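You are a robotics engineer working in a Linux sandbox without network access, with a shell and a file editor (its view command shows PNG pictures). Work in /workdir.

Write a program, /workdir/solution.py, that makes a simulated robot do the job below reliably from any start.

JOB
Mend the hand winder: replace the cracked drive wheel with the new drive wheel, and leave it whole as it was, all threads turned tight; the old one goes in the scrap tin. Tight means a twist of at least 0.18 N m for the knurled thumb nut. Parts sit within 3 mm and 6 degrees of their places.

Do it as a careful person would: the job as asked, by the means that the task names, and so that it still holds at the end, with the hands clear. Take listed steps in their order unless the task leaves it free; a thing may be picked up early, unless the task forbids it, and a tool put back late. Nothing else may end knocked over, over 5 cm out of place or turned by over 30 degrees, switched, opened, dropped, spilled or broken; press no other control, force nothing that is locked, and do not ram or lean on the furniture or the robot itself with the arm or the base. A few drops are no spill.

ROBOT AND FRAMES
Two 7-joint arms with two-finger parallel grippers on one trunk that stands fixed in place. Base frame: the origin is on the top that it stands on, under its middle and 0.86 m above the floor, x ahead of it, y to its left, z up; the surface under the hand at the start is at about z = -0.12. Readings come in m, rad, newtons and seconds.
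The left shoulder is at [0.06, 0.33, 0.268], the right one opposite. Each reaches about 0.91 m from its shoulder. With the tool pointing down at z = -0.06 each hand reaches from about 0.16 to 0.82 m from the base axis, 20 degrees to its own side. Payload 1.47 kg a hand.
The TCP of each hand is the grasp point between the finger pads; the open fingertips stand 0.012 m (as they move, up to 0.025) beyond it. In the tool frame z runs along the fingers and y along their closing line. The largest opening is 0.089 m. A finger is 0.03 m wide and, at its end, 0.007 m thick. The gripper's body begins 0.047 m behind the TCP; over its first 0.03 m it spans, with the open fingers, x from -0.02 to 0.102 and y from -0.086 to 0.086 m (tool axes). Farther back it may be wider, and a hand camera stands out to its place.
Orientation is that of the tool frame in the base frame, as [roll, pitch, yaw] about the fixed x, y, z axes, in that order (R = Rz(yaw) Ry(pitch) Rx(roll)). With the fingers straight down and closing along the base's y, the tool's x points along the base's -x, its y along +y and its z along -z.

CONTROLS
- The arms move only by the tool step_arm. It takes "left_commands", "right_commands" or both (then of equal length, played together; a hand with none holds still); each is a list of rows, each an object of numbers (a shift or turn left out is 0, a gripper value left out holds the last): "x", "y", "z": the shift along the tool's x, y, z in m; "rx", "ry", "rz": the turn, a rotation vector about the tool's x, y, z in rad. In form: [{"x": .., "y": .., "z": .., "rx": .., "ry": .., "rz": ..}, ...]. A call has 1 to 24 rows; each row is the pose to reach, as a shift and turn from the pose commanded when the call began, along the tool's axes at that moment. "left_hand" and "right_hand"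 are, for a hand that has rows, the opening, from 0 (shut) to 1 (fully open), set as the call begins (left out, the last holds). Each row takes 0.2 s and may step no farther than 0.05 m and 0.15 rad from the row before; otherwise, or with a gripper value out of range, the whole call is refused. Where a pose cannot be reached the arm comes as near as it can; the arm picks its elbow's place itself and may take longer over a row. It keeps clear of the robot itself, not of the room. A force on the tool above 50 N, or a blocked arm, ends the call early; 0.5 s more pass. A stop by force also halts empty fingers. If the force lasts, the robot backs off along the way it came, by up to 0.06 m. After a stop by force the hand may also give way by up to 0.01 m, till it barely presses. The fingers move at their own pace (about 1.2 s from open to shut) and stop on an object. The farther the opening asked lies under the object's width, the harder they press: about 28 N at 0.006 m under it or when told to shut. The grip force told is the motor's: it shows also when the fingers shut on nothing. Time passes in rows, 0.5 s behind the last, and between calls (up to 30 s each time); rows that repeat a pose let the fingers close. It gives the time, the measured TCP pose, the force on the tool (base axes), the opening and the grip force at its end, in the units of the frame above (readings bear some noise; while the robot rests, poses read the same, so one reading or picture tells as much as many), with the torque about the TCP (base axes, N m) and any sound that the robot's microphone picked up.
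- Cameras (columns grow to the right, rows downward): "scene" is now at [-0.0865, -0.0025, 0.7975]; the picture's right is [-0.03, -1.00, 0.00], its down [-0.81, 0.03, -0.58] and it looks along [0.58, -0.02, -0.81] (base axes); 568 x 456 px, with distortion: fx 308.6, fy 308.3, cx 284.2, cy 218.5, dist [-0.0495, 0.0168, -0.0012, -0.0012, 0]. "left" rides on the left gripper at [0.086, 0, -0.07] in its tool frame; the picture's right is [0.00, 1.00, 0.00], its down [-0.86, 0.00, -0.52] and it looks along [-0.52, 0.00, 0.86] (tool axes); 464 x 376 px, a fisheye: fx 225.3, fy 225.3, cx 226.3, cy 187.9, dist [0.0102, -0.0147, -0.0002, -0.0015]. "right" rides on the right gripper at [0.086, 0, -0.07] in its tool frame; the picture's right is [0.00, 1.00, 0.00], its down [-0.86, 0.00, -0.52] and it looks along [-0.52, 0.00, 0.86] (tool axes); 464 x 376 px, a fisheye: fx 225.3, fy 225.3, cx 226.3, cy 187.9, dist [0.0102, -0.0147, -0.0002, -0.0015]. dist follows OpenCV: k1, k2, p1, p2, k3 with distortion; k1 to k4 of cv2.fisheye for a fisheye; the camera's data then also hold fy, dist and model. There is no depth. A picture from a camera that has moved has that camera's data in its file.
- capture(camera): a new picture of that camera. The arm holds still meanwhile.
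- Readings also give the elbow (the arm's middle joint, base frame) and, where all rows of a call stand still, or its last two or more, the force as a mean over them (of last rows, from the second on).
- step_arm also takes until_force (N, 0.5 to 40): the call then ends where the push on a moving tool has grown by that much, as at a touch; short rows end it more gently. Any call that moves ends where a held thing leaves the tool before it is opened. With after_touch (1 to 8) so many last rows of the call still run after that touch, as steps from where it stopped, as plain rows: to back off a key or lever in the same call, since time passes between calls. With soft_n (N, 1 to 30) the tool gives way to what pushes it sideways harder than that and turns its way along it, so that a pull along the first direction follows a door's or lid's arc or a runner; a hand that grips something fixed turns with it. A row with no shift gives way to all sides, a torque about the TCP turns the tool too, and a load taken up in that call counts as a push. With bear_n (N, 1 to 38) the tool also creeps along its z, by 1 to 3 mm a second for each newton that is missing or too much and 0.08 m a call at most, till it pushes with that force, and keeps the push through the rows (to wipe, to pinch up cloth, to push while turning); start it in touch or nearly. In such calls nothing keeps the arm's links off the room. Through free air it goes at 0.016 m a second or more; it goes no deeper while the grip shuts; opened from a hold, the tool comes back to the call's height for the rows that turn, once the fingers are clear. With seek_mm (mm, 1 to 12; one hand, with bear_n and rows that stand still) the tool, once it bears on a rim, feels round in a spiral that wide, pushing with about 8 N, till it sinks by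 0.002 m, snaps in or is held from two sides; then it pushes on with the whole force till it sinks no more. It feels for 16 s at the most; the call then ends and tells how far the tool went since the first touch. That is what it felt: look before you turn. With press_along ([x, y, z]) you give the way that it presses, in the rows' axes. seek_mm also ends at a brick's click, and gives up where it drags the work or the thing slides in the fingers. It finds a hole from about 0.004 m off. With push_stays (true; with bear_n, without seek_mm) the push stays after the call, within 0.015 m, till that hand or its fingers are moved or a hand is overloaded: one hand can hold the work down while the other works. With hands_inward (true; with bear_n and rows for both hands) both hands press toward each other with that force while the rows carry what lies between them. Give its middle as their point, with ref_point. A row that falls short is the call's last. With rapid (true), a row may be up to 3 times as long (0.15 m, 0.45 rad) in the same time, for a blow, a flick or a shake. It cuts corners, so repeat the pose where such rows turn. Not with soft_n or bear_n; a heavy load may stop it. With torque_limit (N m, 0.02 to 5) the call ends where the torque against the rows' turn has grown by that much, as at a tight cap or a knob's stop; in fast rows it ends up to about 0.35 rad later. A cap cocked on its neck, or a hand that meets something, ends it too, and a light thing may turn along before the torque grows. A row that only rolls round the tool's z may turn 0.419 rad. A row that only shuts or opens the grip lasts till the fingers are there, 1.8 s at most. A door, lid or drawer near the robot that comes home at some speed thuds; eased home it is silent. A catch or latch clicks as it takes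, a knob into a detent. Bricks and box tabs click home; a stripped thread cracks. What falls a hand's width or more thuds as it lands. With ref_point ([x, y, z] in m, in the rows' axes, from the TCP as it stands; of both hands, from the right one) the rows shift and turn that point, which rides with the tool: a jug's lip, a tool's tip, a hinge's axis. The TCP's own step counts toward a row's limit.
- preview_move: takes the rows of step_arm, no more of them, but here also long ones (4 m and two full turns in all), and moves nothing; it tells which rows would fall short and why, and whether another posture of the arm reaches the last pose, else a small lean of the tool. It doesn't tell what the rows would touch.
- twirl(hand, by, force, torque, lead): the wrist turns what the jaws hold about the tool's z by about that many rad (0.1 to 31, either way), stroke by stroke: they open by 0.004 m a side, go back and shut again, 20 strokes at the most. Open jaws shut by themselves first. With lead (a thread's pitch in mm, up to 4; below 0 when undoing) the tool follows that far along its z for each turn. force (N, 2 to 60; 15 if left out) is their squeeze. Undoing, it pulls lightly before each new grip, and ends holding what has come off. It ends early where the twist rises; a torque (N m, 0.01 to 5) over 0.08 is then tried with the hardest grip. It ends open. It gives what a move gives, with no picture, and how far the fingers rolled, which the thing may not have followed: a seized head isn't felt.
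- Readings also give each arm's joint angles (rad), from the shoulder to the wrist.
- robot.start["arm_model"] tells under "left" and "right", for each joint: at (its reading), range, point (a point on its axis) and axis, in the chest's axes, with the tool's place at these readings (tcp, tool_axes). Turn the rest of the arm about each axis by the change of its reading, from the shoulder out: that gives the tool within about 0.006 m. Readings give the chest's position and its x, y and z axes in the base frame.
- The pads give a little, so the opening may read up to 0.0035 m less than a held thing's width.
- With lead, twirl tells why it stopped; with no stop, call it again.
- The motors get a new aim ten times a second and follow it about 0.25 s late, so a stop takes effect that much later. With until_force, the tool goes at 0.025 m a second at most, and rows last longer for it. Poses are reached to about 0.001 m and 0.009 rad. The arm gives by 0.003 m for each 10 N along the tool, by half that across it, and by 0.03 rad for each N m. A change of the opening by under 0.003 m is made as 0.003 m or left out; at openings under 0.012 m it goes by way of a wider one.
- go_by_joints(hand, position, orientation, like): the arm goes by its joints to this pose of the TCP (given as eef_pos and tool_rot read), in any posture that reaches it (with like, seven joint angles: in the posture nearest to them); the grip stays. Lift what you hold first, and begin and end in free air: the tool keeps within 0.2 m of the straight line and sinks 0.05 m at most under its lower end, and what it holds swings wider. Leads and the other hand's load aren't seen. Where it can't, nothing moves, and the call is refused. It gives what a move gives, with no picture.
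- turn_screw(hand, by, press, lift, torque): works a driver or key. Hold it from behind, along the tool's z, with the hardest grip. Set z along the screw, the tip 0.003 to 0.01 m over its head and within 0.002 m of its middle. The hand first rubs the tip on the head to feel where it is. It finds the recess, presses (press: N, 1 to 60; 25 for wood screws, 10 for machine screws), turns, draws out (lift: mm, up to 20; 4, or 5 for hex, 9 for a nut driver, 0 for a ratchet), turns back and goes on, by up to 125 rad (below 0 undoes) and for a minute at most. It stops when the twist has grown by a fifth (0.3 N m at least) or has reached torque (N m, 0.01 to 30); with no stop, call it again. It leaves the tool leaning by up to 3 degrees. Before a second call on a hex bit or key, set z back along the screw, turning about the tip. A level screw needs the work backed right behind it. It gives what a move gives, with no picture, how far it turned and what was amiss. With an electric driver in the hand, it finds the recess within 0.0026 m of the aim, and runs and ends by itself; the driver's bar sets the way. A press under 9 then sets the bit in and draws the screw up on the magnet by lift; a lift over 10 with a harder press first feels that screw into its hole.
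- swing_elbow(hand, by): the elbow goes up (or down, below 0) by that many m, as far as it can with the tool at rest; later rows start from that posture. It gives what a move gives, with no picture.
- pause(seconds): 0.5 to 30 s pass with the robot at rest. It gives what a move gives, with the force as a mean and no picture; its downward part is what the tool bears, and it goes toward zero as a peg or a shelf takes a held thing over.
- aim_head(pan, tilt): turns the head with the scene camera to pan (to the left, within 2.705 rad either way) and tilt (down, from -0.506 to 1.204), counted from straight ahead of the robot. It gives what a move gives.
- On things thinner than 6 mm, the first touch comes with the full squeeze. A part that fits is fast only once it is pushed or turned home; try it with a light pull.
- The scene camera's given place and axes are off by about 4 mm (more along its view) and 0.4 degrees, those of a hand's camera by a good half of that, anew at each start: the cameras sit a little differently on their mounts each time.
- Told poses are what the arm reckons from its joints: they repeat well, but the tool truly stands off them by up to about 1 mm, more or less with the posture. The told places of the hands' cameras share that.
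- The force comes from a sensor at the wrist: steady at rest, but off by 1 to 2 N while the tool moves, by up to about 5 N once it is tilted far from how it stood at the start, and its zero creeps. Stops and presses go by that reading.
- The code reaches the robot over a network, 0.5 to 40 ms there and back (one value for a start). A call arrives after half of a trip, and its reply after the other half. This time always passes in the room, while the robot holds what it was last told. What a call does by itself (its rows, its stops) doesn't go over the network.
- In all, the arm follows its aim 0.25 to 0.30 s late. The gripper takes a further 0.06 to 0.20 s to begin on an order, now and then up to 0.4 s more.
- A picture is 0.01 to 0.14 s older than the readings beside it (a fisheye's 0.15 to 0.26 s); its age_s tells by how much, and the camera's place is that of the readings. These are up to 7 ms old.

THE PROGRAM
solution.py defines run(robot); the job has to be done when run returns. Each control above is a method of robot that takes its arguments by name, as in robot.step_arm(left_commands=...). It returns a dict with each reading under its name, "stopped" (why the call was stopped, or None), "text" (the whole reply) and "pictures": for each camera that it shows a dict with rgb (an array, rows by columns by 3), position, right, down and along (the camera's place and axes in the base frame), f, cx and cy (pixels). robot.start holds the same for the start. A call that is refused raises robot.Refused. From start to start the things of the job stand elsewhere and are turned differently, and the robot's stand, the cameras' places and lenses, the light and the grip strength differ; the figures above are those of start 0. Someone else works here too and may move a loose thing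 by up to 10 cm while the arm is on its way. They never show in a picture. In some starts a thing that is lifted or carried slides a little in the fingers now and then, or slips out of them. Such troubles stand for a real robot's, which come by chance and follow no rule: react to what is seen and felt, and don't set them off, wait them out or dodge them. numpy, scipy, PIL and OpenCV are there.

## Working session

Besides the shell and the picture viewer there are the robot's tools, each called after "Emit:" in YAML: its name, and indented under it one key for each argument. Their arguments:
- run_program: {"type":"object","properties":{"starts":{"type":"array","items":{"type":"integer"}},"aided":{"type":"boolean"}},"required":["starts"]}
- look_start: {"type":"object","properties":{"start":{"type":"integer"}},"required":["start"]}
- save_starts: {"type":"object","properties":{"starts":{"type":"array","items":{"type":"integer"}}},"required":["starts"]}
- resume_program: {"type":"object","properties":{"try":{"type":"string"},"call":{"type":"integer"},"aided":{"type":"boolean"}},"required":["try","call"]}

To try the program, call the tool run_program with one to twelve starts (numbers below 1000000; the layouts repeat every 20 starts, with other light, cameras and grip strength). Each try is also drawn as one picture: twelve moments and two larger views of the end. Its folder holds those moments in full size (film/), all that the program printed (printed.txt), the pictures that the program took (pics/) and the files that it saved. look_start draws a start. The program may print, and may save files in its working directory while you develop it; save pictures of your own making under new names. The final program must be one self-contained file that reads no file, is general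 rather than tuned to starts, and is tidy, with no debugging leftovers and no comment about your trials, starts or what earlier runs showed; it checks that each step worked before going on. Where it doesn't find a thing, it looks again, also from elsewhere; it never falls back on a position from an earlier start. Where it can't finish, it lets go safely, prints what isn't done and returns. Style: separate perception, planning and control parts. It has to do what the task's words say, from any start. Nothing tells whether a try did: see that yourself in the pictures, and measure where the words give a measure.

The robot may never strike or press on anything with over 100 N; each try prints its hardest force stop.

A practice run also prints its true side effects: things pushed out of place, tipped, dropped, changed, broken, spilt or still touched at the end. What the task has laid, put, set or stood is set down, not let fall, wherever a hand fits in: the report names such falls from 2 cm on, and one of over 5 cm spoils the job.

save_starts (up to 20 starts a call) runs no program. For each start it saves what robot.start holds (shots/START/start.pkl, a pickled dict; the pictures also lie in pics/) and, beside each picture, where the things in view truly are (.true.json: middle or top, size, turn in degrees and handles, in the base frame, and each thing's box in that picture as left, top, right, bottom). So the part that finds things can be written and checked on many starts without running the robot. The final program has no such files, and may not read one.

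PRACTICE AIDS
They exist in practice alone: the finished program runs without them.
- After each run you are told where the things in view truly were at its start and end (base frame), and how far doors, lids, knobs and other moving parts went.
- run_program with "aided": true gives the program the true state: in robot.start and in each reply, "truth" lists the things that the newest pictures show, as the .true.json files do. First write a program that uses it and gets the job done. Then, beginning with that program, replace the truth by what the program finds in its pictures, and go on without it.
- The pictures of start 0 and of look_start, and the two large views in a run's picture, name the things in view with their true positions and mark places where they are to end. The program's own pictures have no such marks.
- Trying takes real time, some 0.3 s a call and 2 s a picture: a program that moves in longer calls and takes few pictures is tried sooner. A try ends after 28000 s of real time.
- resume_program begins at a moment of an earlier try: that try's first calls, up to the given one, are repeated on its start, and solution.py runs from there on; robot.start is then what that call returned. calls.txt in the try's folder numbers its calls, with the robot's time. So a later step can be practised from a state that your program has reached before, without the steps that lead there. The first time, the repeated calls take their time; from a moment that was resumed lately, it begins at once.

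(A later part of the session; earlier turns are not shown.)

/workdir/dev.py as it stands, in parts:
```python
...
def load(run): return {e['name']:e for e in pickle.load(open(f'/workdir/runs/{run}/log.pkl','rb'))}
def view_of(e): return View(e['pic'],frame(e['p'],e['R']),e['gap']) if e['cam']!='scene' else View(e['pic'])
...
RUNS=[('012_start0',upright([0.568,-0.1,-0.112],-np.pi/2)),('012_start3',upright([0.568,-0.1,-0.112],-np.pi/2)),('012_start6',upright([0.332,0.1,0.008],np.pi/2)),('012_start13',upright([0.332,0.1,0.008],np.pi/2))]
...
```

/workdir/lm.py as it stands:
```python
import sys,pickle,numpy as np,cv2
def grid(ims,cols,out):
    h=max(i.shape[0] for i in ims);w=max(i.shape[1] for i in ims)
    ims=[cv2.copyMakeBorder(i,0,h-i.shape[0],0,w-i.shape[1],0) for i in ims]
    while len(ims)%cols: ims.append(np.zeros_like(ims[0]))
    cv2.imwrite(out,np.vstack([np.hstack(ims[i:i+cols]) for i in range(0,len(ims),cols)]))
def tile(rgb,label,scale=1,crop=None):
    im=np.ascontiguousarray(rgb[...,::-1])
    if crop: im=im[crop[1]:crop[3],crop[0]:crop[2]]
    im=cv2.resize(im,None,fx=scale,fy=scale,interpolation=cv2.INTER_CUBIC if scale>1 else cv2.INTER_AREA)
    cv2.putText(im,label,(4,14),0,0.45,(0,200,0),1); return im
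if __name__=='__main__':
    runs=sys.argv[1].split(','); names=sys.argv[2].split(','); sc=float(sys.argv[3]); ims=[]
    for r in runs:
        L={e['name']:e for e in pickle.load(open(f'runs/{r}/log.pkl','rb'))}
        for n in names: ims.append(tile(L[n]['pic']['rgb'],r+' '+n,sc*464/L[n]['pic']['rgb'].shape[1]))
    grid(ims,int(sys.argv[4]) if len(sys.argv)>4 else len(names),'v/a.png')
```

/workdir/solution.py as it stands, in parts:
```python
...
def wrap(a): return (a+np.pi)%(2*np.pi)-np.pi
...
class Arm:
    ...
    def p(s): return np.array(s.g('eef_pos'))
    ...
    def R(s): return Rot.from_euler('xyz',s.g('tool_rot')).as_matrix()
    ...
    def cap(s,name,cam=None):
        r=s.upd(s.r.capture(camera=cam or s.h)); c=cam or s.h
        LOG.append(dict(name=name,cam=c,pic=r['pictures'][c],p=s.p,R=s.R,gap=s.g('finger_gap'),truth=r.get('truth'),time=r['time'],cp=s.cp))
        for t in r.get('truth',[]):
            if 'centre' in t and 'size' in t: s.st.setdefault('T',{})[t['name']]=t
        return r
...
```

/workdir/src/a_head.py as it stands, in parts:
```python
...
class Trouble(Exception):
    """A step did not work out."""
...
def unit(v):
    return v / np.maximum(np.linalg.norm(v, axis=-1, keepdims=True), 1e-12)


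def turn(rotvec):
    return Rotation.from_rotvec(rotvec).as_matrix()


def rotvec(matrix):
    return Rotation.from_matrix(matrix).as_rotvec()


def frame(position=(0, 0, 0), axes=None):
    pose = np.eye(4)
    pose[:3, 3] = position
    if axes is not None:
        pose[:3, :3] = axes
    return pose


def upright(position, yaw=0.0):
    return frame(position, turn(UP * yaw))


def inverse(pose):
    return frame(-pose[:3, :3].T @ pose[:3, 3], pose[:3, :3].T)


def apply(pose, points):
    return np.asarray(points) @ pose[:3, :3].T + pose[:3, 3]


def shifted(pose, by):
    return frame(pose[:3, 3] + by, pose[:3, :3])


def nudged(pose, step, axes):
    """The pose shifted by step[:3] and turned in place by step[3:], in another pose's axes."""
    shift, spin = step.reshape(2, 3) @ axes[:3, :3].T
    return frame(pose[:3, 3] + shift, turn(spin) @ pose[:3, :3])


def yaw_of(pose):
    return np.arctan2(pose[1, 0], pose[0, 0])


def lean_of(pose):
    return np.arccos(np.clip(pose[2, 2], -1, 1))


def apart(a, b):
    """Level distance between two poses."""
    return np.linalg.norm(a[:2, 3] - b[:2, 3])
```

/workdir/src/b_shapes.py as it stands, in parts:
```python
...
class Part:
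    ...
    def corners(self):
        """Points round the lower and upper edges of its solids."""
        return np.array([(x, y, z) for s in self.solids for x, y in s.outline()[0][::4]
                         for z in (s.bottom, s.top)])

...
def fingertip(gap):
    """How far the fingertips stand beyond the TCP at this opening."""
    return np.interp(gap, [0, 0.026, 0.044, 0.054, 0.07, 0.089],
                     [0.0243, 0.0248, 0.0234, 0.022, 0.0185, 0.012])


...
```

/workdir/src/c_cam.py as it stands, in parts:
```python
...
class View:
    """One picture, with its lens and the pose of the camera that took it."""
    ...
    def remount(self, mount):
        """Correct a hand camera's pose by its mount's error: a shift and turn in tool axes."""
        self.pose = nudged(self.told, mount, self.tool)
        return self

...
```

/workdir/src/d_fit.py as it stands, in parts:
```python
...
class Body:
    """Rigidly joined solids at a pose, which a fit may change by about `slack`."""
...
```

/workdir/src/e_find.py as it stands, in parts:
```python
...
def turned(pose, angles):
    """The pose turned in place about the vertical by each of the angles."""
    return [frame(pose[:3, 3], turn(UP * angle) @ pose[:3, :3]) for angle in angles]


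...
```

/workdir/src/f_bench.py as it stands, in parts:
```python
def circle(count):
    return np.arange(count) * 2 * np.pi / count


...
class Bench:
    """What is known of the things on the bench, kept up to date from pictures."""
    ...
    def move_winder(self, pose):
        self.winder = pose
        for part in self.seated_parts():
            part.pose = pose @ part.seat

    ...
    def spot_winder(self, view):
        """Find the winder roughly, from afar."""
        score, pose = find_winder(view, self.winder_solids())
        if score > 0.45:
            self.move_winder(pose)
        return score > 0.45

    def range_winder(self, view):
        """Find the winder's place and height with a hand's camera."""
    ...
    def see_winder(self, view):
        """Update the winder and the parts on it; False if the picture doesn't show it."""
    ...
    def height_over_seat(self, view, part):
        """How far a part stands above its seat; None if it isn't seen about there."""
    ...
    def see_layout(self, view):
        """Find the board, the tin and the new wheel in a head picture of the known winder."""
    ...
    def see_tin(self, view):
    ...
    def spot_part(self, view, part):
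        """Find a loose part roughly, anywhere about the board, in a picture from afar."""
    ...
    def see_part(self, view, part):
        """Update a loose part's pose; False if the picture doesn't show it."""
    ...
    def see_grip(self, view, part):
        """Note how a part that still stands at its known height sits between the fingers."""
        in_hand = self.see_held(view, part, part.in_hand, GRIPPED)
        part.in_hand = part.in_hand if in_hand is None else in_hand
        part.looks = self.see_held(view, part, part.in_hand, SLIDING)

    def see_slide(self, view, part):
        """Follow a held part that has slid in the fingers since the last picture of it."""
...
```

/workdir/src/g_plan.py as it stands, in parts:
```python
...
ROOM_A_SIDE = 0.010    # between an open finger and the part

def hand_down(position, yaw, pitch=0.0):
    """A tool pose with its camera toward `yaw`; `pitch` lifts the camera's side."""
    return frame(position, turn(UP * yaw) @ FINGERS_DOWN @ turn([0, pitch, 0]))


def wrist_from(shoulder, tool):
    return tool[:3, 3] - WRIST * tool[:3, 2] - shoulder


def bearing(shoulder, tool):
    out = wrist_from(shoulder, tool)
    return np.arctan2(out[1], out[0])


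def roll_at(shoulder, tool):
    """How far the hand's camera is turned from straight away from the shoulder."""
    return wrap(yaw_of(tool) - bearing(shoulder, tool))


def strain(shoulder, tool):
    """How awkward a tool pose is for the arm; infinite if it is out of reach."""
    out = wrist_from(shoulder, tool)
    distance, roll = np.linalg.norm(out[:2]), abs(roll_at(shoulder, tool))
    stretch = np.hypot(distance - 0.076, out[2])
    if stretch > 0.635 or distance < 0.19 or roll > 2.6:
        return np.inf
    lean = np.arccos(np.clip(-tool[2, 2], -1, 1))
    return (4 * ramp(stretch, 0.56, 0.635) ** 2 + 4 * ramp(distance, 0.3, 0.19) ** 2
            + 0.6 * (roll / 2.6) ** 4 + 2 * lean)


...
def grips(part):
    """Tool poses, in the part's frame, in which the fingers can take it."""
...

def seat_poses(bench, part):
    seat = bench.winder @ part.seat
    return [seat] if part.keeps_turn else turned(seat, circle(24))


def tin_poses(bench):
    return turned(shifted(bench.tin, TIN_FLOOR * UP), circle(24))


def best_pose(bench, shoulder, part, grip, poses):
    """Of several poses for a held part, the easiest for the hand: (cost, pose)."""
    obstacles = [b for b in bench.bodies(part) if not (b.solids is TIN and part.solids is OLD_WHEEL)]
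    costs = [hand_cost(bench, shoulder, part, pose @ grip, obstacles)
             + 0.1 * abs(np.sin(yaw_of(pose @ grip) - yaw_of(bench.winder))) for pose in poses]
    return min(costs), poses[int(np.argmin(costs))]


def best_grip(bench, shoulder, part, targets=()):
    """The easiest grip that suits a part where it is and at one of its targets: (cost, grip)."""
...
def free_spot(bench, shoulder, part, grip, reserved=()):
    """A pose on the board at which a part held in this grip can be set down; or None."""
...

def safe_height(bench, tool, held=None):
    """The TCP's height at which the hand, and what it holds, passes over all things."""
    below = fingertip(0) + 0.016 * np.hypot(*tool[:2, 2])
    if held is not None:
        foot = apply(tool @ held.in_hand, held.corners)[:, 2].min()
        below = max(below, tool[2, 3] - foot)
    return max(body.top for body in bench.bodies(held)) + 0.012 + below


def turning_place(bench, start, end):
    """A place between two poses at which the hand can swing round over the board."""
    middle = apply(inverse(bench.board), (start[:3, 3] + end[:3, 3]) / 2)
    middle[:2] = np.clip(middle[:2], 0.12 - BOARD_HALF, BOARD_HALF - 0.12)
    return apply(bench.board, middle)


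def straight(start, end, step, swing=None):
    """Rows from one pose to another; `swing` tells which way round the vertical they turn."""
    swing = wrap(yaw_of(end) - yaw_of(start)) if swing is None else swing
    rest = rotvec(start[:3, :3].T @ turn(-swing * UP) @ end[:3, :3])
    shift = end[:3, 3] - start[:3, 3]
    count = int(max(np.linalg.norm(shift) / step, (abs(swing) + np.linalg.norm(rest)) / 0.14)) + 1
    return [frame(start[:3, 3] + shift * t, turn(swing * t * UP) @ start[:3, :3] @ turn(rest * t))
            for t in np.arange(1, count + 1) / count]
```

View /workdir/v/a.png

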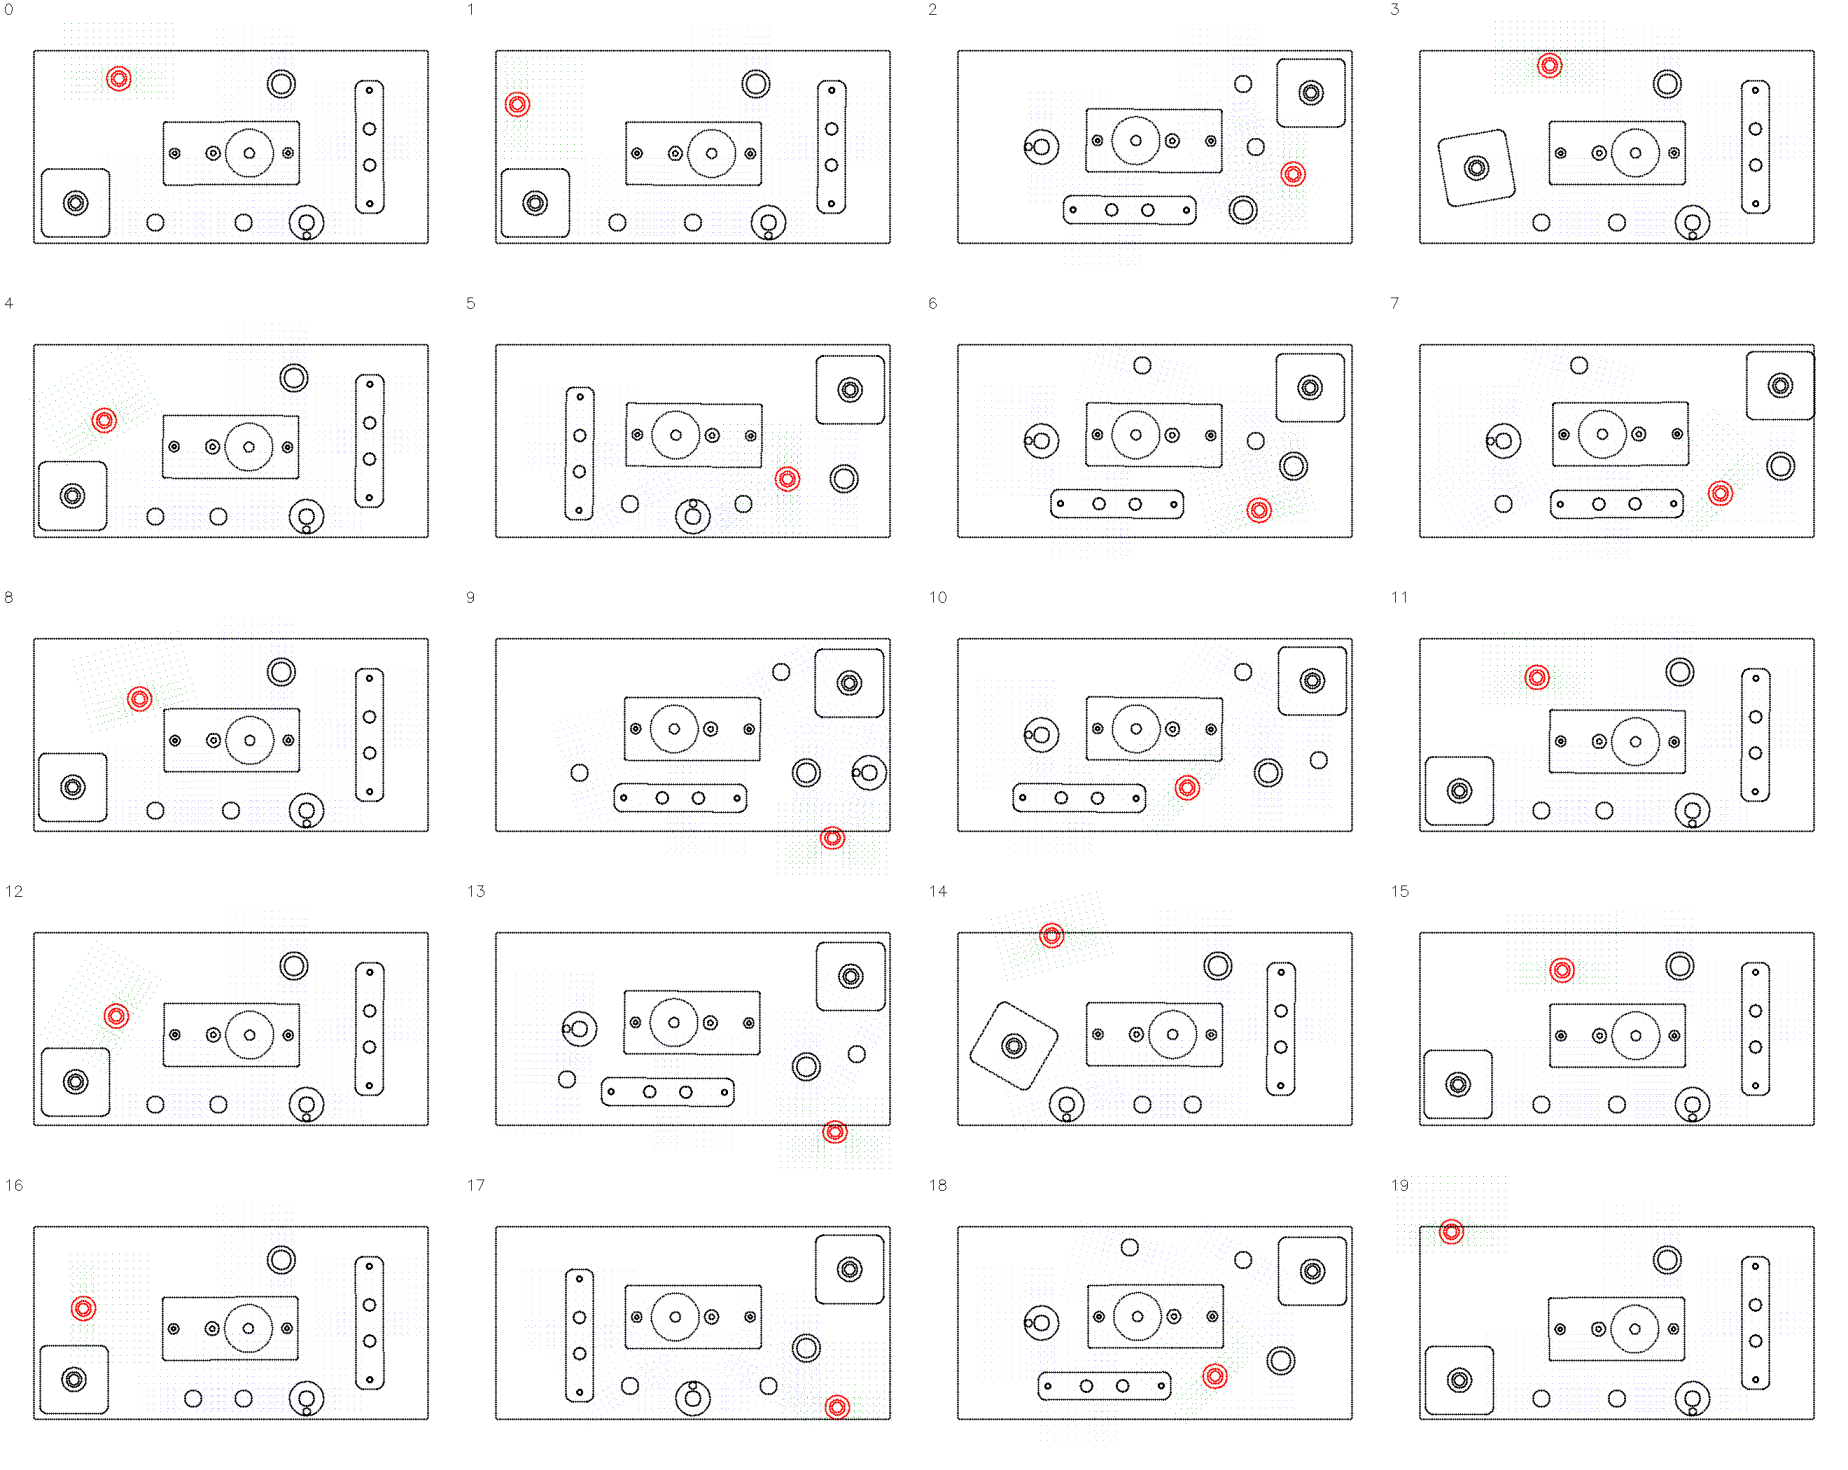

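```bash
cd /workdir; cat > src/h_arm.py <<'E'


# ======================================================================================
# Control
# ======================================================================================

FULL_GAP = 0.0888
FULL_ROLL = 2.95       # how far the wrist rolls either way
PITCH = 0.001          # of the nuts' right-hand thread


class Arm:
    """One arm with its gripper and its camera."""

    def __init__(self, robot, readings, side):
        self.robot, self.readings, self.side = robot, readings, side
        model = robot.start["arm_model"][side]
        self.shoulder = np.add(model["point"][1], robot.start["chest position"])
        self.roll_sign = np.sign(model["axis"][6][2])
        self.mount = None    # the error of the camera's mount, once it is known
        self.held = None

    def reading(self, name):
        return np.array(self.readings[f"{self.side}_{name}"])

    @property
    def pose(self):
        return frame(self.reading("eef_pos"), Rotation.from_euler("xyz", self.reading("tool_rot")).as_matrix())

    @property
    def gap(self):
        return self.reading("finger_gap")

    @property
    def roll(self):
        return self.roll_sign * self.reading("joint angles")[6]

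    def step(self, rows, gap=None, **options):
        """Play rows of shifts and turns; True if they ended at the force or twist asked."""
        options[f"{self.side}_commands"] = [dict(zip(("x", "y", "z", "rx", "ry", "rz"), map(float, row)))
                                            for row in rows]
        if gap is not None:
            options[f"{self.side}_hand"] = float(min(gap / FULL_GAP, 1))
        self.readings.update(self.robot.step_arm(**options))
        part, stopped = self.held, self.readings["stopped"]
        if part:
            part.pose = self.pose @ part.in_hand
            if self.gap < part.width - 0.006:
                self.held = None
                raise Trouble(f"the {part.name} slipped out of the fingers")
        if stopped and "asked" not in stopped:
            raise Trouble(stopped)
        return bool(stopped)

    def move(self, goal, step=0.04, gap=None, **options):
        """Go straight to a pose, swinging the way round that the wrist allows."""
        start = self.pose
        swing = (roll_at(self.shoulder, goal) - self.roll
                 + wrap(bearing(self.shoulder, goal) - bearing(self.shoulder, start)))
        swing += wrap(yaw_of(goal) - yaw_of(start) - swing)
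        poses = straight(start, goal, step, 0 if apart(start, goal) < 0.02 and abs(wrap(swing)) < 0.1 else swing)
        for first in range(0, len(poses), 24):
            rows = [inverse(self.pose) @ pose for pose in poses[first:first + 24]]
            if self.step([[*row[:3, 3], *rotvec(row[:3, :3])] for row in rows], gap, **options):
                return True
        return False

    def feel(self, goal, force=5):
        """Go gently to a pose; True if something stops the hand on the way."""
        distance = np.linalg.norm(goal[:3, 3] - self.pose[:3, 3])
        return self.move(goal, max(distance / 20, 0.002), until_force=force)

    def spin(self, angle, lead=0.0, step=0.41, **options):
        """Roll the hand anticlockwise as seen from above, rising by `lead` for each turn."""
        count = int(abs(angle) / step) + 1
        return self.step([(0, 0, -lead * a / (2 * np.pi), 0, 0, -a)
                          for a in angle * np.arange(1, count + 1) / count], **options)

    def open(self, gap):
        self.held = None
        self.step([np.zeros(6)], gap)

    def shut_on(self, part):
        self.step([np.zeros(6)], 0)
        if abs(self.gap - part.width) > 0.004:
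            raise Trouble(f"the fingers did not close on the {part.name}")

    def twist(self, count=1):
        """The torque with which a nut resists being tightened, as a mean of some readings."""
        torques = [self.reading("wrist_torque")[2]]
        for _ in range(count - 1):
            self.readings.update(self.robot.pause(seconds=0.5))
            torques.append(self.reading("wrist_torque")[2])
        return np.mean(torques)

    def raise_elbow(self):
        """Bring the elbow back up if it has swung to one side, where it would hang low."""
        out = unit(np.cross(UP, wrist_from(self.shoulder, self.pose)))
        if abs((self.reading("elbow") - self.shoulder) @ out) > 0.08:
            self.readings.update(self.robot.swing_elbow(hand=self.side, by=0.2))

    def look(self):
        self.step([np.zeros(6)])
        view = View(self.robot.capture(camera=self.side)["pictures"][self.side], self.pose, self.gap)
        return view if self.mount is None else view.remount(self.mount)
E
cat > src/i_job.py <<'E'


# ======================================================================================
# The job
# ======================================================================================

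CRUISE = 0.36          # above the board; clears the leaflet that stands beside it
ON_THREAD = 0.006      # how far above its seat a nut comes off its thread
TIGHT = 0.25           # the twist aimed at, with a margin over the 0.18 N m asked


def at_height(pose, z, way=UP):
    return shifted(pose, way * (z - pose[2, 3]) / way[2])


class Job:
    def __init__(self, robot):
        self.robot, self.bench = robot, Bench()
        readings = dict(robot.start)
        self.arms = [Arm(robot, readings, side) for side in ("left", "right")]
        self.arm = None    # the one at work; the other rests aside
        self.cruise = max(arm.pose[2, 3] for arm in self.arms) + 0.1

    def steps(self):
        core, crank, nut_a, nut_b, plate, old, new = self.bench.parts.values()
        return [("find the winder and the things beside it", self.survey, None),
                *[(f"take off the {p.name}", self.take_off, p) for p in (core, crank, nut_a, nut_b, plate)],
                (f"put the {old.name} in the scrap tin", self.scrap, old),
                *[(f"put on the {p.name}", self.put_on, p) for p in (new, plate, nut_a, nut_b, crank, core)]]

    # ---- getting about

    def rest(self, arm):
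        """Lift an arm and draw it aside, out of the head's view of the board."""
        if arm is self.arm and self.bench.board is not None:
            place = turning_place(self.bench, arm.pose, frame(arm.shoulder))
            self.go_over(hand_down(place, bearing(arm.shoulder, hand_down(place, 0))))
        arm.move(at_height(arm.pose, self.cruise), gap=FULL_GAP)
        aside = arm.shoulder + [0.3, 0.15 * np.sign(arm.shoulder[1]), 0]
        arm.move(at_height(hand_down(aside, 0), self.cruise))
        arm.raise_elbow()
        self.arm = None

    def use(self, arm):
        """Bring an arm in over the board, and the other one out of its way."""
        if arm is not self.arm:
            if self.arm:
                self.rest(self.arm)
            place = turning_place(self.bench, arm.pose, arm.pose)
            tool = hand_down(place, bearing(arm.shoulder, hand_down(place, 0)))
            arm.move(at_height(tool, self.cruise))
            self.arm = arm
            arm.raise_elbow()
            self.go_over(tool)
        if arm.mount is None:
            self.calibrate()

    def go_over(self, tool, way=UP, gap=None):
        """Bring the hand, passing over all things, to where it can come down to a pose."""
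        arm = self.arm
        height = max(safe_height(self.bench, pose, arm.held) for pose in (arm.pose, tool))
        goal = at_height(tool, height, way)
        if arm.pose[2, 3] < height - 0.003:
            arm.move(at_height(arm.pose, height))
        if abs(roll_at(arm.shoulder, goal) - arm.roll) > 0.6:
            place = [*turning_place(self.bench, arm.pose, goal)[:2], height]
            for pose in (arm.pose, goal):
                arm.move(carried_to(arm.shoulder, pose, place))
        arm.move(goal, gap=gap)
        arm.raise_elbow()

    def choose_arm(self, part, targets=()):
        """Bring in the arm that takes a part best; gives that arm's grip."""
        options = [(best_grip(self.bench, arm.shoulder, part, targets), arm) for arm in self.arms]
        (_, grip), arm = min(options, key=lambda option: option[0][0] + 0.6 * (option[1] is not self.arm))
        if grip is None:
            raise Trouble(f"no hand can reach the {part.name}")
        self.use(arm)
        return grip

    # ---- looking

    def head_view(self, at=None):
        if at is not None:
            way = at - self.robot.start["pictures"]["scene"]["position"]
            self.robot.aim_head(pan=float(np.arctan2(way[1], way[0])),
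                                tilt=float(min(np.arctan2(-way[2], np.hypot(*way[:2])), 1.2)))
        return View(self.robot.capture(camera="scene")["pictures"]["scene"])

    def survey(self, _):
        bench = self.bench
        for arm in self.arms:
            self.rest(arm)
        if not any(bench.spot_winder(self.head_view(np.array([x, y, 0])))
                   for x, y in ((0.45, 0), (0.4, 0.35), (0.4, -0.35), (0.75, 0))):
            raise Trouble("the winder is not in sight")
        overview = self.head_view(bench.winder[:3, 3])
        self.cruise = bench.level + CRUISE
        arm = self.arm = min(self.arms, key=lambda arm: apart(frame(arm.shoulder), bench.winder))
        self.touch_winder()
        if not bench.see_layout(overview):
            raise Trouble("the board, the tin or the new wheel is not in sight")
        self.use(arm)

    def touch_winder(self):
        """Find the winder from near by, and its exact height by a touch on the core."""
        arm, bench = self.arm, self.bench
        core = bench.parts["core"]
        yaw = min(yaw_of(bench.winder) + circle(2),
                  key=lambda yaw: strain(arm.shoulder, hand_down(bench.winder[:3, 3], yaw)))
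        arm.move(at_height(hand_down(bench.winder[:3, 3], yaw), self.cruise))
        arm.raise_elbow()
        for height in (0.25, 0.18):
            arm.move(hand_down(bench.winder[:3, 3] + height * UP, yaw))
            if not bench.range_winder(arm.look()):
                raise Trouble("the hand's camera does not show the winder")
        touch = hand_down(core.pose[:3, 3] + (core.corners[:, 2].max() + fingertip(0)) * UP, yaw)
        arm.move(shifted(touch, 0.03 * UP))
        arm.step([np.zeros(6)], 0)
        if not arm.feel(shifted(touch, -0.015 * UP), 2.5):
            raise Trouble("the winder is not where it was seen")
        bench.move_winder(shifted(bench.winder, (arm.pose[2, 3] - touch[2, 3]) * UP))
        self.cruise = bench.level + CRUISE
        arm.move(shifted(arm.pose, 0.02 * UP))

    def calibrate(self):
        """Measure how the camera sits on the hand, by looking at the winder from all sides."""
        arm = self.arm
        place = turning_place(self.bench, self.bench.winder, self.bench.winder)
        out = (place - arm.shoulder) * [1, 1, 0]
        place -= unit(out) * max(np.linalg.norm(out) - 0.66, 0)
        self.go_over(hand_down(place, np.arctan2(out[1], out[0])), gap=FULL_GAP)
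        views = []
        for roll in (-2.4, -0.8, 0.8, 2.4):
            arm.spin(roll - arm.roll)
            views.append(arm.look())
        arm.spin(-arm.roll)
        arm.mount = self.bench.calibrate(views)
        if arm.mount is None:
            raise Trouble("the hand's camera does not show the winder")

    def find(self, part):
        """Look at a part that the hand stands over."""
        bench, view = self.bench, self.arm.look()
        if part.seated and bench.see_winder(view):
            return
        if not part.seated and bench.see_part(view, part):
            return
        self.rest(self.arm)
        view = self.head_view(bench.board[:3, 3])
        bench.spot_part(view, part)
        raise Trouble(f"the {part.name} is not where it was")

    # ---- handling

    def take(self, part, targets=()):
        """Grip a part where it is and lift it clear."""
        for _ in range(4):
            grip = self.choose_arm(part, targets)
            expected = part.pose
            self.go_over(expected @ grip, expected[:3, 2], part.width + 2 * ROOM_A_SIDE)
            self.find(part)
            if np.abs(apply(part.pose, part.corners) - apply(expected, part.corners)).max() < 0.012:
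                break
        else:
            raise Trouble(f"the {part.name} does not stay in one place")
        arm, axis = self.arm, part.pose[:3, 2]
        tool = part.pose @ grip
        arm.move(at_height(tool, arm.pose[2, 3], axis))
        if arm.feel(shifted(tool, 0.006 * axis)) or arm.feel(tool):
            raise Trouble(f"the fingers met something on their way to the {part.name}")
        arm.shut_on(part)
        part.in_hand = inverse(arm.pose) @ part.pose
        part.in_hand[1, 3] = 0
        if part.seated and part.solids is NUT:
            self.unscrew(part)
        self.bench.see_grip(arm.look(), part)
        arm.held, part.seated = part, False
        if arm.feel(shifted(arm.pose, (part.rim + 0.003) * axis), 15):
            raise Trouble(f"the {part.name} does not come free")

    def check_grip(self, view):
        part = self.arm.held
        if not self.bench.see_slide(view, part):
            raise Trouble(f"the {part.name} has shifted in the fingers")

    def let_go(self):
        arm, part = self.arm, self.arm.held
        arm.open(part.width + 2 * ROOM_A_SIDE)
        arm.move(at_height(arm.pose, safe_height(self.bench, arm.pose)))

    def set_down(self, pose):
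        """Lower the held part, which is right above a pose, till it stands there."""
        arm, part = self.arm, self.arm.held
        tool = pose @ inverse(part.in_hand)
        touched = arm.feel(shifted(tool, 0.005 * UP)) or arm.feel(shifted(tool, -0.006 * UP), 3)
        if not touched or part.pose[2, 3] > pose[2, 3] + 0.004:
            raise Trouble(f"the {part.name} did not come to stand where it should")
        part.pose = at_height(part.pose, pose[2, 3])
        self.let_go()

    def park(self):
        """Stand the held part on a free place of the board."""
        arm, bench, part = self.arm, self.bench, self.arm.held
        spot = parking_spot(bench, arm.shoulder, part)
        if spot is None:
            raise Trouble(f"there is no room for the {part.name}")
        self.go_over(spot @ inverse(part.in_hand))
        self.check_grip(arm.look())
        self.set_down(spot)
        self.find(part)

    def take_off(self, part):
        if part.seated:
            self.take(part)
            self.park()

    def peek(self, targets, see):
        """Hold the part beside its target so that both show; gives the target as seen."""
        arm, part = self.arm, self.arm.held
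        aside = frame((0, 0.045, 0) if part.solids is PLATE else (-0.04, 0, 0))
        for _ in range(4):
            poses = targets()
            cost, expected = best_pose(self.bench, arm.shoulder, part, inverse(part.in_hand), poses)
            if not np.isfinite(cost):
                raise Trouble(f"the hand cannot bring the {part.name} to its place")
            self.go_over(expected @ inverse(part.in_hand) @ aside)
            view = arm.look()
            self.check_grip(view)
            if not see(view):
                raise Trouble(f"the place of the {part.name} is not in sight")
            target = min(targets(), key=lambda pose: abs(wrap(yaw_of(pose) - yaw_of(expected))))
            if apart(target, expected) < 0.012 and abs(wrap(yaw_of(target) - yaw_of(expected))) < 0.15:
                self.go_over(target @ inverse(part.in_hand))
                return target
        raise Trouble(f"the place of the {part.name} keeps moving")

    def scrap(self, part):
        bench = self.bench
        self.take(part, tin_poses(bench))
        self.set_down(self.peek(lambda: tin_poses(bench), bench.see_tin))

    def put_on(self, part):
        bench = self.bench
        self.take(part, seat_poses(bench, part))
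        seat = self.peek(lambda: seat_poses(bench, part, self.arm.shoulder), bench.see_winder)
        self.insert(part, seat)
        part.seat = inverse(bench.winder) @ seat
        part.seated = True
        if part.solids is NUT:
            self.screw_on(part)
        self.arm.held = part
        self.let_go()
        view = self.arm.look()
        height = bench.height_over_seat(view, part) if bench.see_winder(view) else None
        if height is None or height > 0.0025:
            raise Trouble(f"the {part.name} is not seen to sit on its place")

    def insert(self, part, seat):
        """Lower a held part over its shaft or studs, feeling round if it meets their tops."""
        arm = self.arm
        nut = part.solids is NUT
        home = ON_THREAD + 0.0015 if nut else 0.0025
        for miss in insertion_trials(part):
            tool = nudged(seat, miss, seat) @ inverse(part.in_hand)
            for over in (0.008, 0.0045, 0.0015):
                arm.feel(shifted(tool, (part.rim + over) * UP))
            arm.feel(shifted(tool, -0.005 * UP), 3 if nut else 9)
            if part.pose[2, 3] - seat[2, 3] < home:
                return
            arm.feel(shifted(tool, (part.rim + 0.008) * UP), 15)
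            self.check_grip(arm.look())
        raise Trouble(f"the {part.name} does not go on")

    # ---- the thumb nuts

    def regrip(self, nut, roll, height):
        """Let go of a nut on its stud, roll the wrist back and take the nut again."""
        arm = self.arm
        arm.open(nut.width + 0.008)
        arm.spin(roll - arm.roll)
        rise = self.bench.level + nut.seat[2, 3] + height - (arm.pose @ nut.in_hand)[2, 3]
        arm.step([(0, 0, -rise, 0, 0, 0)])
        arm.shut_on(nut)

    def unscrew(self, nut):
        arm = self.arm
        height = nut.pose[2, 3] - self.bench.level - nut.seat[2, 3]
        for _ in range(12):
            stroke = FULL_ROLL - arm.roll
            arm.spin(stroke, PITCH)
            height = min(height + PITCH * stroke / (2 * np.pi), ON_THREAD)
            if height > ON_THREAD - 0.0003 and not arm.move(shifted(arm.pose, 0.004 * UP), 0.001, until_force=3):
                arm.feel(shifted(arm.pose, 0.004 * UP))
                arm.spin(-arm.roll)
                return
            self.regrip(nut, -FULL_ROLL, height)
        raise Trouble(f"the {nut.name} does not come off")

    def screw_on(self, nut):
        arm = self.arm
        height, slow = ON_THREAD, 0
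        arm.step([(0, 0, 0.001, 0, 0, 0)])
        for _ in range(50):
            if arm.roll < 0.15 - FULL_ROLL:
                self.regrip(nut, FULL_ROLL, height)
            before = arm.roll
            if slow:
                arm.spin(-0.07)
                if arm.twist() > TIGHT - 0.05 and arm.twist(5) > TIGHT:
                    return
                slow = 5 if arm.twist() > 0.08 else slow - 1
            elif arm.spin(-FULL_ROLL - arm.roll, PITCH, torque_limit=0.08):
                slow = 5
            height = max(height - PITCH * (before - arm.roll) / (2 * np.pi), 0)
        raise Trouble(f"the {nut.name} does not get tight")

    # ---- when something has gone wrong

    def recover(self):
        """Get the hand free and clear, with nothing in it."""
        arm = self.arm
        if arm is None:
            return
        if arm.held and not arm.held.seated:
            self.park()
        else:
            arm.open(min(arm.gap + 0.015, FULL_GAP))
            arm.move(at_height(arm.pose, max(arm.pose[2, 3], safe_height(self.bench, arm.pose))))


def run(robot):
    job = Job(robot)
    steps = job.steps()
    failures = 0
    while steps and failures < 4:
        what, action, part = steps[0]
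        try:
            if failures:
                job.recover()
            action(part)
            steps, failures = steps[1:], 0
        except (Trouble, robot.Refused) as trouble:
            print(f"Trouble as I tried to {what}: {trouble}")
            failures += 1
    try:
        if steps:
            job.recover()
        if job.arm:
            job.rest(job.arm)
    except (Trouble, robot.Refused) as trouble:
        print(f"The hand could not be cleared: {trouble}")
    print("Not done: " + "; ".join(step[0] for step in steps) if steps else "The winder is mended.")
E
python - <<'E'
s=open('src/g_plan.py').read()
s=s.replace('''def seat_poses(bench, part):
    seat = bench.winder @ part.seat
    return [seat] if part.keeps_turn else turned(seat, circle(24))
''','''def seat_poses(bench, part, shoulder=None):
    """The poses in which a part may go on; a held nut goes on with the wrist wound back."""
    seat = bench.winder @ part.seat
    poses = [seat] if part.keeps_turn else turned(seat, circle(24))
    if part.solids is NUT and shoulder is not None:
        return [pose for pose in poses if 2.0 < roll_at(shoulder, pose @ inverse(part.in_hand)) < 2.6]
    return poses
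''')
s=s.replace("+ 2 * lean)","+ 3 * lean)")
s=s.replace('''def safe_height(''','''def parking_spot(bench, shoulder, part):
    """A free spot for a held part that leaves room for the long plate, while that is still on."""
    plate, reserved = bench.parts["plate"], []
    if plate.seated and not bench.parts["new"].seated:
        grip = min(grips(plate), key=lambda grip: strain(shoulder, plate.pose @ grip))
        reserved = [free_spot(bench, shoulder, plate, grip)]
    return free_spot(bench, shoulder, part, inverse(part.in_hand),
                     [Body(PLATE, pose) for pose in reserved if pose is not None])


def insertion_trials(part):
    """Shifts and turns off the seen place of a seat, in the order in which they are tried."""
    trials = [np.zeros(6)]
    for radius, angles in ((0.0012, circle(4)), (0.002, circle(4) + np.pi / 4)):
        trials += [np.array([np.cos(a), np.sin(a), 0, 0, 0, 0]) * radius for a in angles]
    if part.solids is PLATE:
        trials[3:3] = [np.array([0, 0, 0, 0, 0, yaw]) for yaw in (0.012, -0.012)]
    return trials


def safe_height(''')
s=s.replace('''def straight(''','''def carried_to(shoulder, tool, place):
    """The tool's pose at another place, with the wrist rolled and bent as before."""
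    moved = frame(place, tool[:3, :3])
    return turned(moved, [bearing(shoulder, moved) - bearing(shoulder, tool)])[0]


def straight(''')
s=s.replace('''def straight(start, end, step, swing=None):''','''def straight(start, end, step, swing):''').replace('''    swing = wrap(yaw_of(end) - yaw_of(start)) if swing is None else swing
''','')
open('src/g_plan.py','w').write(s)
s=open('src/h_arm.py').read()
s=s.replace('''        poses = straight(start, goal, step, 0 if apart(start, goal) < 0.02 and abs(wrap(swing)) < 0.1 else swing)
''','''        poses = straight(start, goal, step, swing)
''')
open('src/h_arm.py','w').write(s)
E
cat > src/y_debug.py <<'E'


# ---- dev only
import pickle as _pk, time as _time, traceback as _tb
_LOG = []; _F = open('steps.txt', 'w'); _S = {'n': 0, 't': 0, 'truth': {}}
def _p(*a):
    print(f"[{_S['n']} {_S['t']:.0f}s]", *a); print('##', *a, file=_F, flush=True)
def _mm(v): return np.round(np.asarray(v) * 1e3, 1).tolist()
class _Proxy:
    def __init__(s, r): s._r = r; s.start = r.start; s.Refused = r.Refused
    def __getattr__(s, name):
        f = getattr(s._r, name)
        def g(**kw):
            r = f(**kw); _S['n'] += 1; _S['t'] = r['time']
            h = 'left' if 'left_commands' in kw else 'right' if 'right_commands' in kw else kw.get('hand', _S.get('h', 'left')); _S['h'] = h
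            if name == 'capture':
                _S['truth'] = {}
                for t in r.get('truth', []):
                    if 'centre' in t and 'size' in t: _S['truth'].setdefault(t['name'], []).append(t)
                c = kw['camera']; R = _S.get('last', {})
                e = dict(name=f"{_S['n']}", cam=c, pic=r['pictures'][c], truth=r.get('truth'), time=r['time'], where=[x.name for x in _tb.extract_stack()[-5:-1]])
                if c != 'scene': e.update(p=np.array(R[c + '_eef_pos']), R=Rotation.from_euler('xyz', R[c + '_tool_rot']).as_matrix(), gap=R[c + '_finger_gap'])
                j = _S.get('job')
                if j:
                    b = j.bench; e['bench'] = dict(winder=b.winder, board=b.board, tin=b.tin, parts={k: {a: getattr(p, a) for a in ('seat', 'seated', 'pose', 'in_hand', 'looks')} for k, p in b.parts.items()}, mount={a.side: a.mount for a in j.arms}, held=[k for k, p in b.parts.items() if j.arm and p is j.arm.held])
                _LOG.append(e); print(_S['n'], 'capture', c, e['where'], file=_F)
                return r
            _S['last'] = r
            rows = kw.get(h + '_commands', [])
            ex = ' | '.join(l for l in r['text'].split('\n') if not l.startswith(('time', 'left_', 'right_', 'chest', 'head pan', 'left joints allow', 'right joints allow')))
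            o = {k: (round(v, 3) if isinstance(v, float) else v) for k, v in kw.items() if 'commands' not in k}
            print(_S['n'], f"{r['time']:.1f}", name, h[0], len(rows), [round(v, 4) for v in rows[-1].values()] if rows else '', o, '->', r[h + '_eef_pos'], r[h + '_tool_rot'], 'q7', r[h + '_joint angles'][6], 'el', r[h + '_elbow'], 'F', r[h + '_contact_force'], 'T', r[h + '_wrist_torque'], 'gap', r[h + '_finger_gap'], ex.replace('the force on the tool changed by as much as was asked', 'TOUCH').replace("the commanded pose now lies on the row's line", ''), file=_F, flush=True)
            if ex and 'asked' not in ex and name == 'step_arm': _p('TEXT', ex[:200])
            return r
        return g
_TN = {'winding core': ('winding core', 0.031), 'hand crank': ('hand crank', 0.019), 'bridge plate': ('bridge plate', 0.004), 'cracked drive wheel': ('cracked drive wheel', 0.026), 'new drive wheel': ('drive wheel', 0.026)}
def _err(part, pose):
    n, h = _TN.get(part.name, ('knurled thumb nut', 0.008)); ts = _S['truth'].get(n)
    if not ts or pose is None: return ''
    c = apply(pose, [0, 0, h]); t = min(ts, key=lambda t: np.linalg.norm(c - t['centre']))
    return f"err {_mm(c - t['centre'])} yaw {np.degrees(yaw_of(pose)):.1f}/{t['yaw']} tilt {np.degrees(lean_of(pose)):.0f}/{t['tilt']}"
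def _hook(cls, name, after):
    f = getattr(cls, name)
    def g(s, *a, **k):
        t = _time.process_time(); r = f(s, *a, **k); x = after(s, r, *a)
        if x is not None: print('##', name, x, f'cpu {_time.process_time() - t:.1f}', file=_F, flush=True)
        return r
    setattr(cls, name, g)
def _werr(b):
    t = _S['truth'].get('winder base')
    return f"{_mm(b.winder[:3, 3])} {np.degrees(yaw_of(b.winder)):.2f} " + (f"err {_mm(b.winder[:2, 3] - t[0]['centre'][:2])} {t[0]['yaw']}" if t else '')
_hook(Bench, 'see_winder', lambda b, r, v: (r, _werr(b)))
_hook(Bench, 'range_winder', lambda b, r, v: (r, _werr(b)))
_hook(Bench, 'calibrate', lambda b, r, v: (None if r is None else _mm(r), _werr(b)))
_hook(Bench, 'see_layout', lambda b, r, v: (r, [None if x is None else _mm(x[:2, 3]) for x in (b.board, b.tin, b.parts['new'].pose)]))
_hook(Bench, 'see_tin', lambda b, r, v: (r, _mm(b.tin[:2, 3])))
_hook(Bench, 'see_part', lambda b, r, v, p: (r, p.name, _mm(p.pose[:3, 3]), _err(p, p.pose)))
_hook(Bench, 'height_over_seat', lambda b, r, v, p: (p.name, None if r is None else _mm(r)))
_hook(Bench, 'see_held', lambda b, r, v, p, g, sl: (p.name, None if r is None else (_mm((r - g)[:3, 3]), _mm(rotvec(r[:3, :3] @ g[:3, :3].T))), _err(p, None if r is None else v.tool @ r)))
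_hook(Bench, 'see_slide', lambda b, r, v, p: (r, p.name, _err(p, v.tool @ p.in_hand)))
_hook(Arm, 'twist', lambda a, r, *n: round(r, 3) if n else None)
_init = Job.__init__
def _i(s, r): _init(s, r); _S['job'] = s
Job.__init__ = _i
for _n in ('take_off', 'scrap', 'put_on', 'insert', 'recover'):
    def _w(f, n):
        def g(s, *a):
            x = (n, a[0].name if a else '')
            _p(*x) if n == 'recover' else print('##', *x, file=_F)
            return f(s, *a)
        return g
    setattr(Job, _n, _w(getattr(Job, _n), _n))
_tinit = Trouble.__init__
def _ti(s, m): _tinit(s, m); _p('TROUBLE', m[:80])
Trouble.__init__ = _ti
_run = run
def run(robot):
    try: _run(_Proxy(robot))
    finally:
        _p('end'); _pk.dump(_LOG, open('log.pkl', 'wb')); _F.close()
E
cat > build.sh <<'E'
#!/bin/bash
cd /workdir
if [ "$1" = final ]; then cat src/[a-x]_*.py > solution.py; else cat src/[a-y]_*.py > solution.py; fi
python -m pyflakes solution.py 2>/dev/null | head; python -c "import ast;ast.parse(open('solution.py').read())"; wc -l solution.py
E
chmod +x build.sh; ./build.sh
```

```text
1493 solution.py
```

```bash
cd /workdir; cat > t12.py <<'E'
exec(open('dev.py').read())
import time
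for run,W in RUNS:
    L=load(run); B=Bench(); t=time.time(); P=B.parts
    ok=B.spot_winder(view_of(L['scene0'])); print(run,ok,(B.winder[:3,3]-W[:3,3])*1e3,round(time.time()-t,1))
    t=time.time(); print(' range',B.range_winder(view_of(L['calA_hi'])),(B.winder[:3,3]-W[:3,3])*1e3,round(time.time()-t,1))
    B.move_winder(shifted(B.winder,UP*(W[2,3]-B.level)))
    t=time.time(); print(' layout',B.see_layout(view_of(L['scene1'])),B.board[:2,3],B.tin[:2,3],P['new'].pose[:2,3],round(time.time()-t,1))
    t=time.time(); m=B.calibrate([view_of(L[f'calA_r{k}']) for k in range(4)]); print(' mount',m*1e3,(B.winder[:3,3]-W[:3,3])*1e3,round(time.time()-t,1))
    V=lambda n:view_of(L[n]).remount(m)
    t=time.time(); print(' see',B.see_winder(V('core_look')),(B.winder[:3,3]-W[:3,3])*1e3,[ (k,np.round(1e3*(B.height_over_seat(V('core_look'),P[k]) or np.nan),1)) for k in ('core','crank','nut_a','nut_b','plate')],round(time.time()-t,1))
    tr=lambda e,n:[t for t in L[e]['truth'] if t['name']==n and 'centre' in t][0]['centre']
    for k,n,e in (('core','winding core','core_left'),('crank','hand crank','krank_left')):
        p=P[k]; p.seated=False; c=tr(e,n); p.pose=upright([c[0]+0.003,c[1]-0.002,B.level],yaw_of(W)); print(' ',k,B.see_part(V(e),p),(p.pose[:2,3]-c[:2])*1e3,yaw_of(p.pose)-yaw_of(W))
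        p.pose=upright([c[0]+0.05,c[1]-0.06,B.level],yaw_of(W)+1); t=time.time(); print('   far',k,B.see_part(V(e),p),(p.pose[:2,3]-c[:2])*1e3,yaw_of(p.pose)-yaw_of(W),round(time.time()-t,1))
    m=B.calibrate([view_of(L[f'calB_r{k}']) for k in range(4)]); print(' mountB',m*1e3)
    print(' tin',B.see_tin(V('tin')),(B.tin[:2,3]-tr('tin','scrap tin')[:2])*1e3)
    p=P['new']; print(' new',B.see_part(V('wheel_look'),p),(apply(p.pose,[0,0,0.026])-tr('wheel_look','drive wheel'))*1e3,lean_of(p.pose))
E
python t12.py
```

```text
012_start0 True [ 4.32   4.985 -3.357] 5.1
 range True [ 0.323 -1.434 -1.111] 5.1
 layout True [ 0.578 -0.101] [0.49  0.151] [0.687 0.074] 3.8
 mount [ 1.497 -1.062 -1.172  1.283 -1.554  0.294] [-0.811 -0.295 -0.   ] 0.9
 see True [-1.015 -0.507 -0.   ] [('core', np.float64(0.6)), ('crank', np.float64(-0.3)), ('nut_a', np.float64(-0.1)), ('nut_b', np.float64(1.0)), ('plate', np.float64(1.5))] 1.4
  core True [-0.806 -0.465] -0.0005793461182956872
   far core True [-0.799 -0.462] 0.9994720569021603 1.0
  crank True [-0.916 -0.007] 0.0004568266598170556
   far crank True [-0.83  -0.006] -0.012085951020560204 12.0
 mountB [ 0.549  1.321 -2.756  0.983  0.538 -0.455]
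 tin True [-0.954  0.232]
 new True [-0.054  1.233 -0.   ] 0.0
012_start3 True [4.965 0.193 3.726] 4.1
 range True [-3.379  2.795  1.736] 4.7
 layout True [ 0.574 -0.098] [0.541 0.123] [0.71  0.012] 3.0
 mount [-1.646  1.281  1.834 -2.816 -2.886 -0.508] [-0.435  1.115  0.   ] 1.0
 see True [-1.11   0.706  0.   ] [('core', np.float64(0.3)), ('crank', np.float64(-0.1)), ('nut_a', np.float64(-0.9)), ('nut_b', np.float64(-2.0)), ('plate', np.float64(-0.1))] 1.4
  core True [-1.937  0.484] 0.00046606152856587535
   far core True [-1.933  0.482] 1.0005628221030456 1.0
  crank True [-1.342  1.165] 0.014122103301186462
   far crank False [ 50. -60.] 1.0 11.0
 mountB [ 0.815 -0.786  1.38  -3.237 -4.764  0.338]
 tin True [0.965 1.325]
 new True [-2.783  1.945 -8.   ] 1.4901161193847656e-08
012_start6 True [-1.358  5.889 -2.348] 6.9
 range True [-1.384  0.326  0.496] 4.9
 layout True [0.321 0.102] [ 0.408 -0.149] [ 0.213 -0.066] 4.9
 mount [ 0.325 -2.133  0.727 -3.226 -0.816  0.722] [-0.126  0.534  0.   ] 1.2
 see True [0.063 0.071 0.   ] [('core', np.float64(0.2)), ('crank', np.float64(-0.1)), ('nut_a', np.float64(0.3)), ('nut_b', np.float64(-0.8)), ('plate', np.float64(-0.3))] 1.3
  core True [-0.123 -0.097] 0.00018477466720168145
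   far core True [-0.13  -0.091] 1.0002989337865646 1.3
  crank True [-0.437 -0.871] -2.1593884641735173e-05
   far crank True [-0.533 -0.883] -0.012859707917104446 16.8
 mountB [ 1.123 -0.18  -1.899 -3.017 -1.806  0.141]
 tin True [ 1.581 -0.793]
 new True [-1.001  0.003 -0.   ] 2.1073424255447017e-08
012_start13 True [ 1.762 -0.665  2.409] 6.0
 range True [ 0.256 -4.268  3.939] 5.0
 layout True [0.322 0.096] [ 0.408 -0.154] [ 0.153 -0.137] 5.1
 mount [-1.882  0.272  4.517 -0.187 -3.51  -0.138] [-0.152 -1.341  0.   ] 0.8
 see True [-0.857 -0.889  0.   ] [('core', np.float64(-0.2)), ('crank', np.float64(0.3)), ('nut_a', np.float64(-0.8)), ('nut_b', np.float64(0.7)), ('plate', np.float64(-0.7))] 1.4
  core True [-0.394 -2.494] 0.00041325970380068355
   far core True [-0.402 -2.482] 1.000480256191069 1.3
  crank True [-0.159 -1.872] 0.008595165855564524
   far crank True [-0.242 -1.878] -0.006123626456993936 16.6
 mountB [ 0.417 -0.729 -0.435 -1.451  1.707  0.342]
 tin True [0.493 0.82 ]
 new True [-0.603 -0.297  0.064] 0.44185821778260526
```

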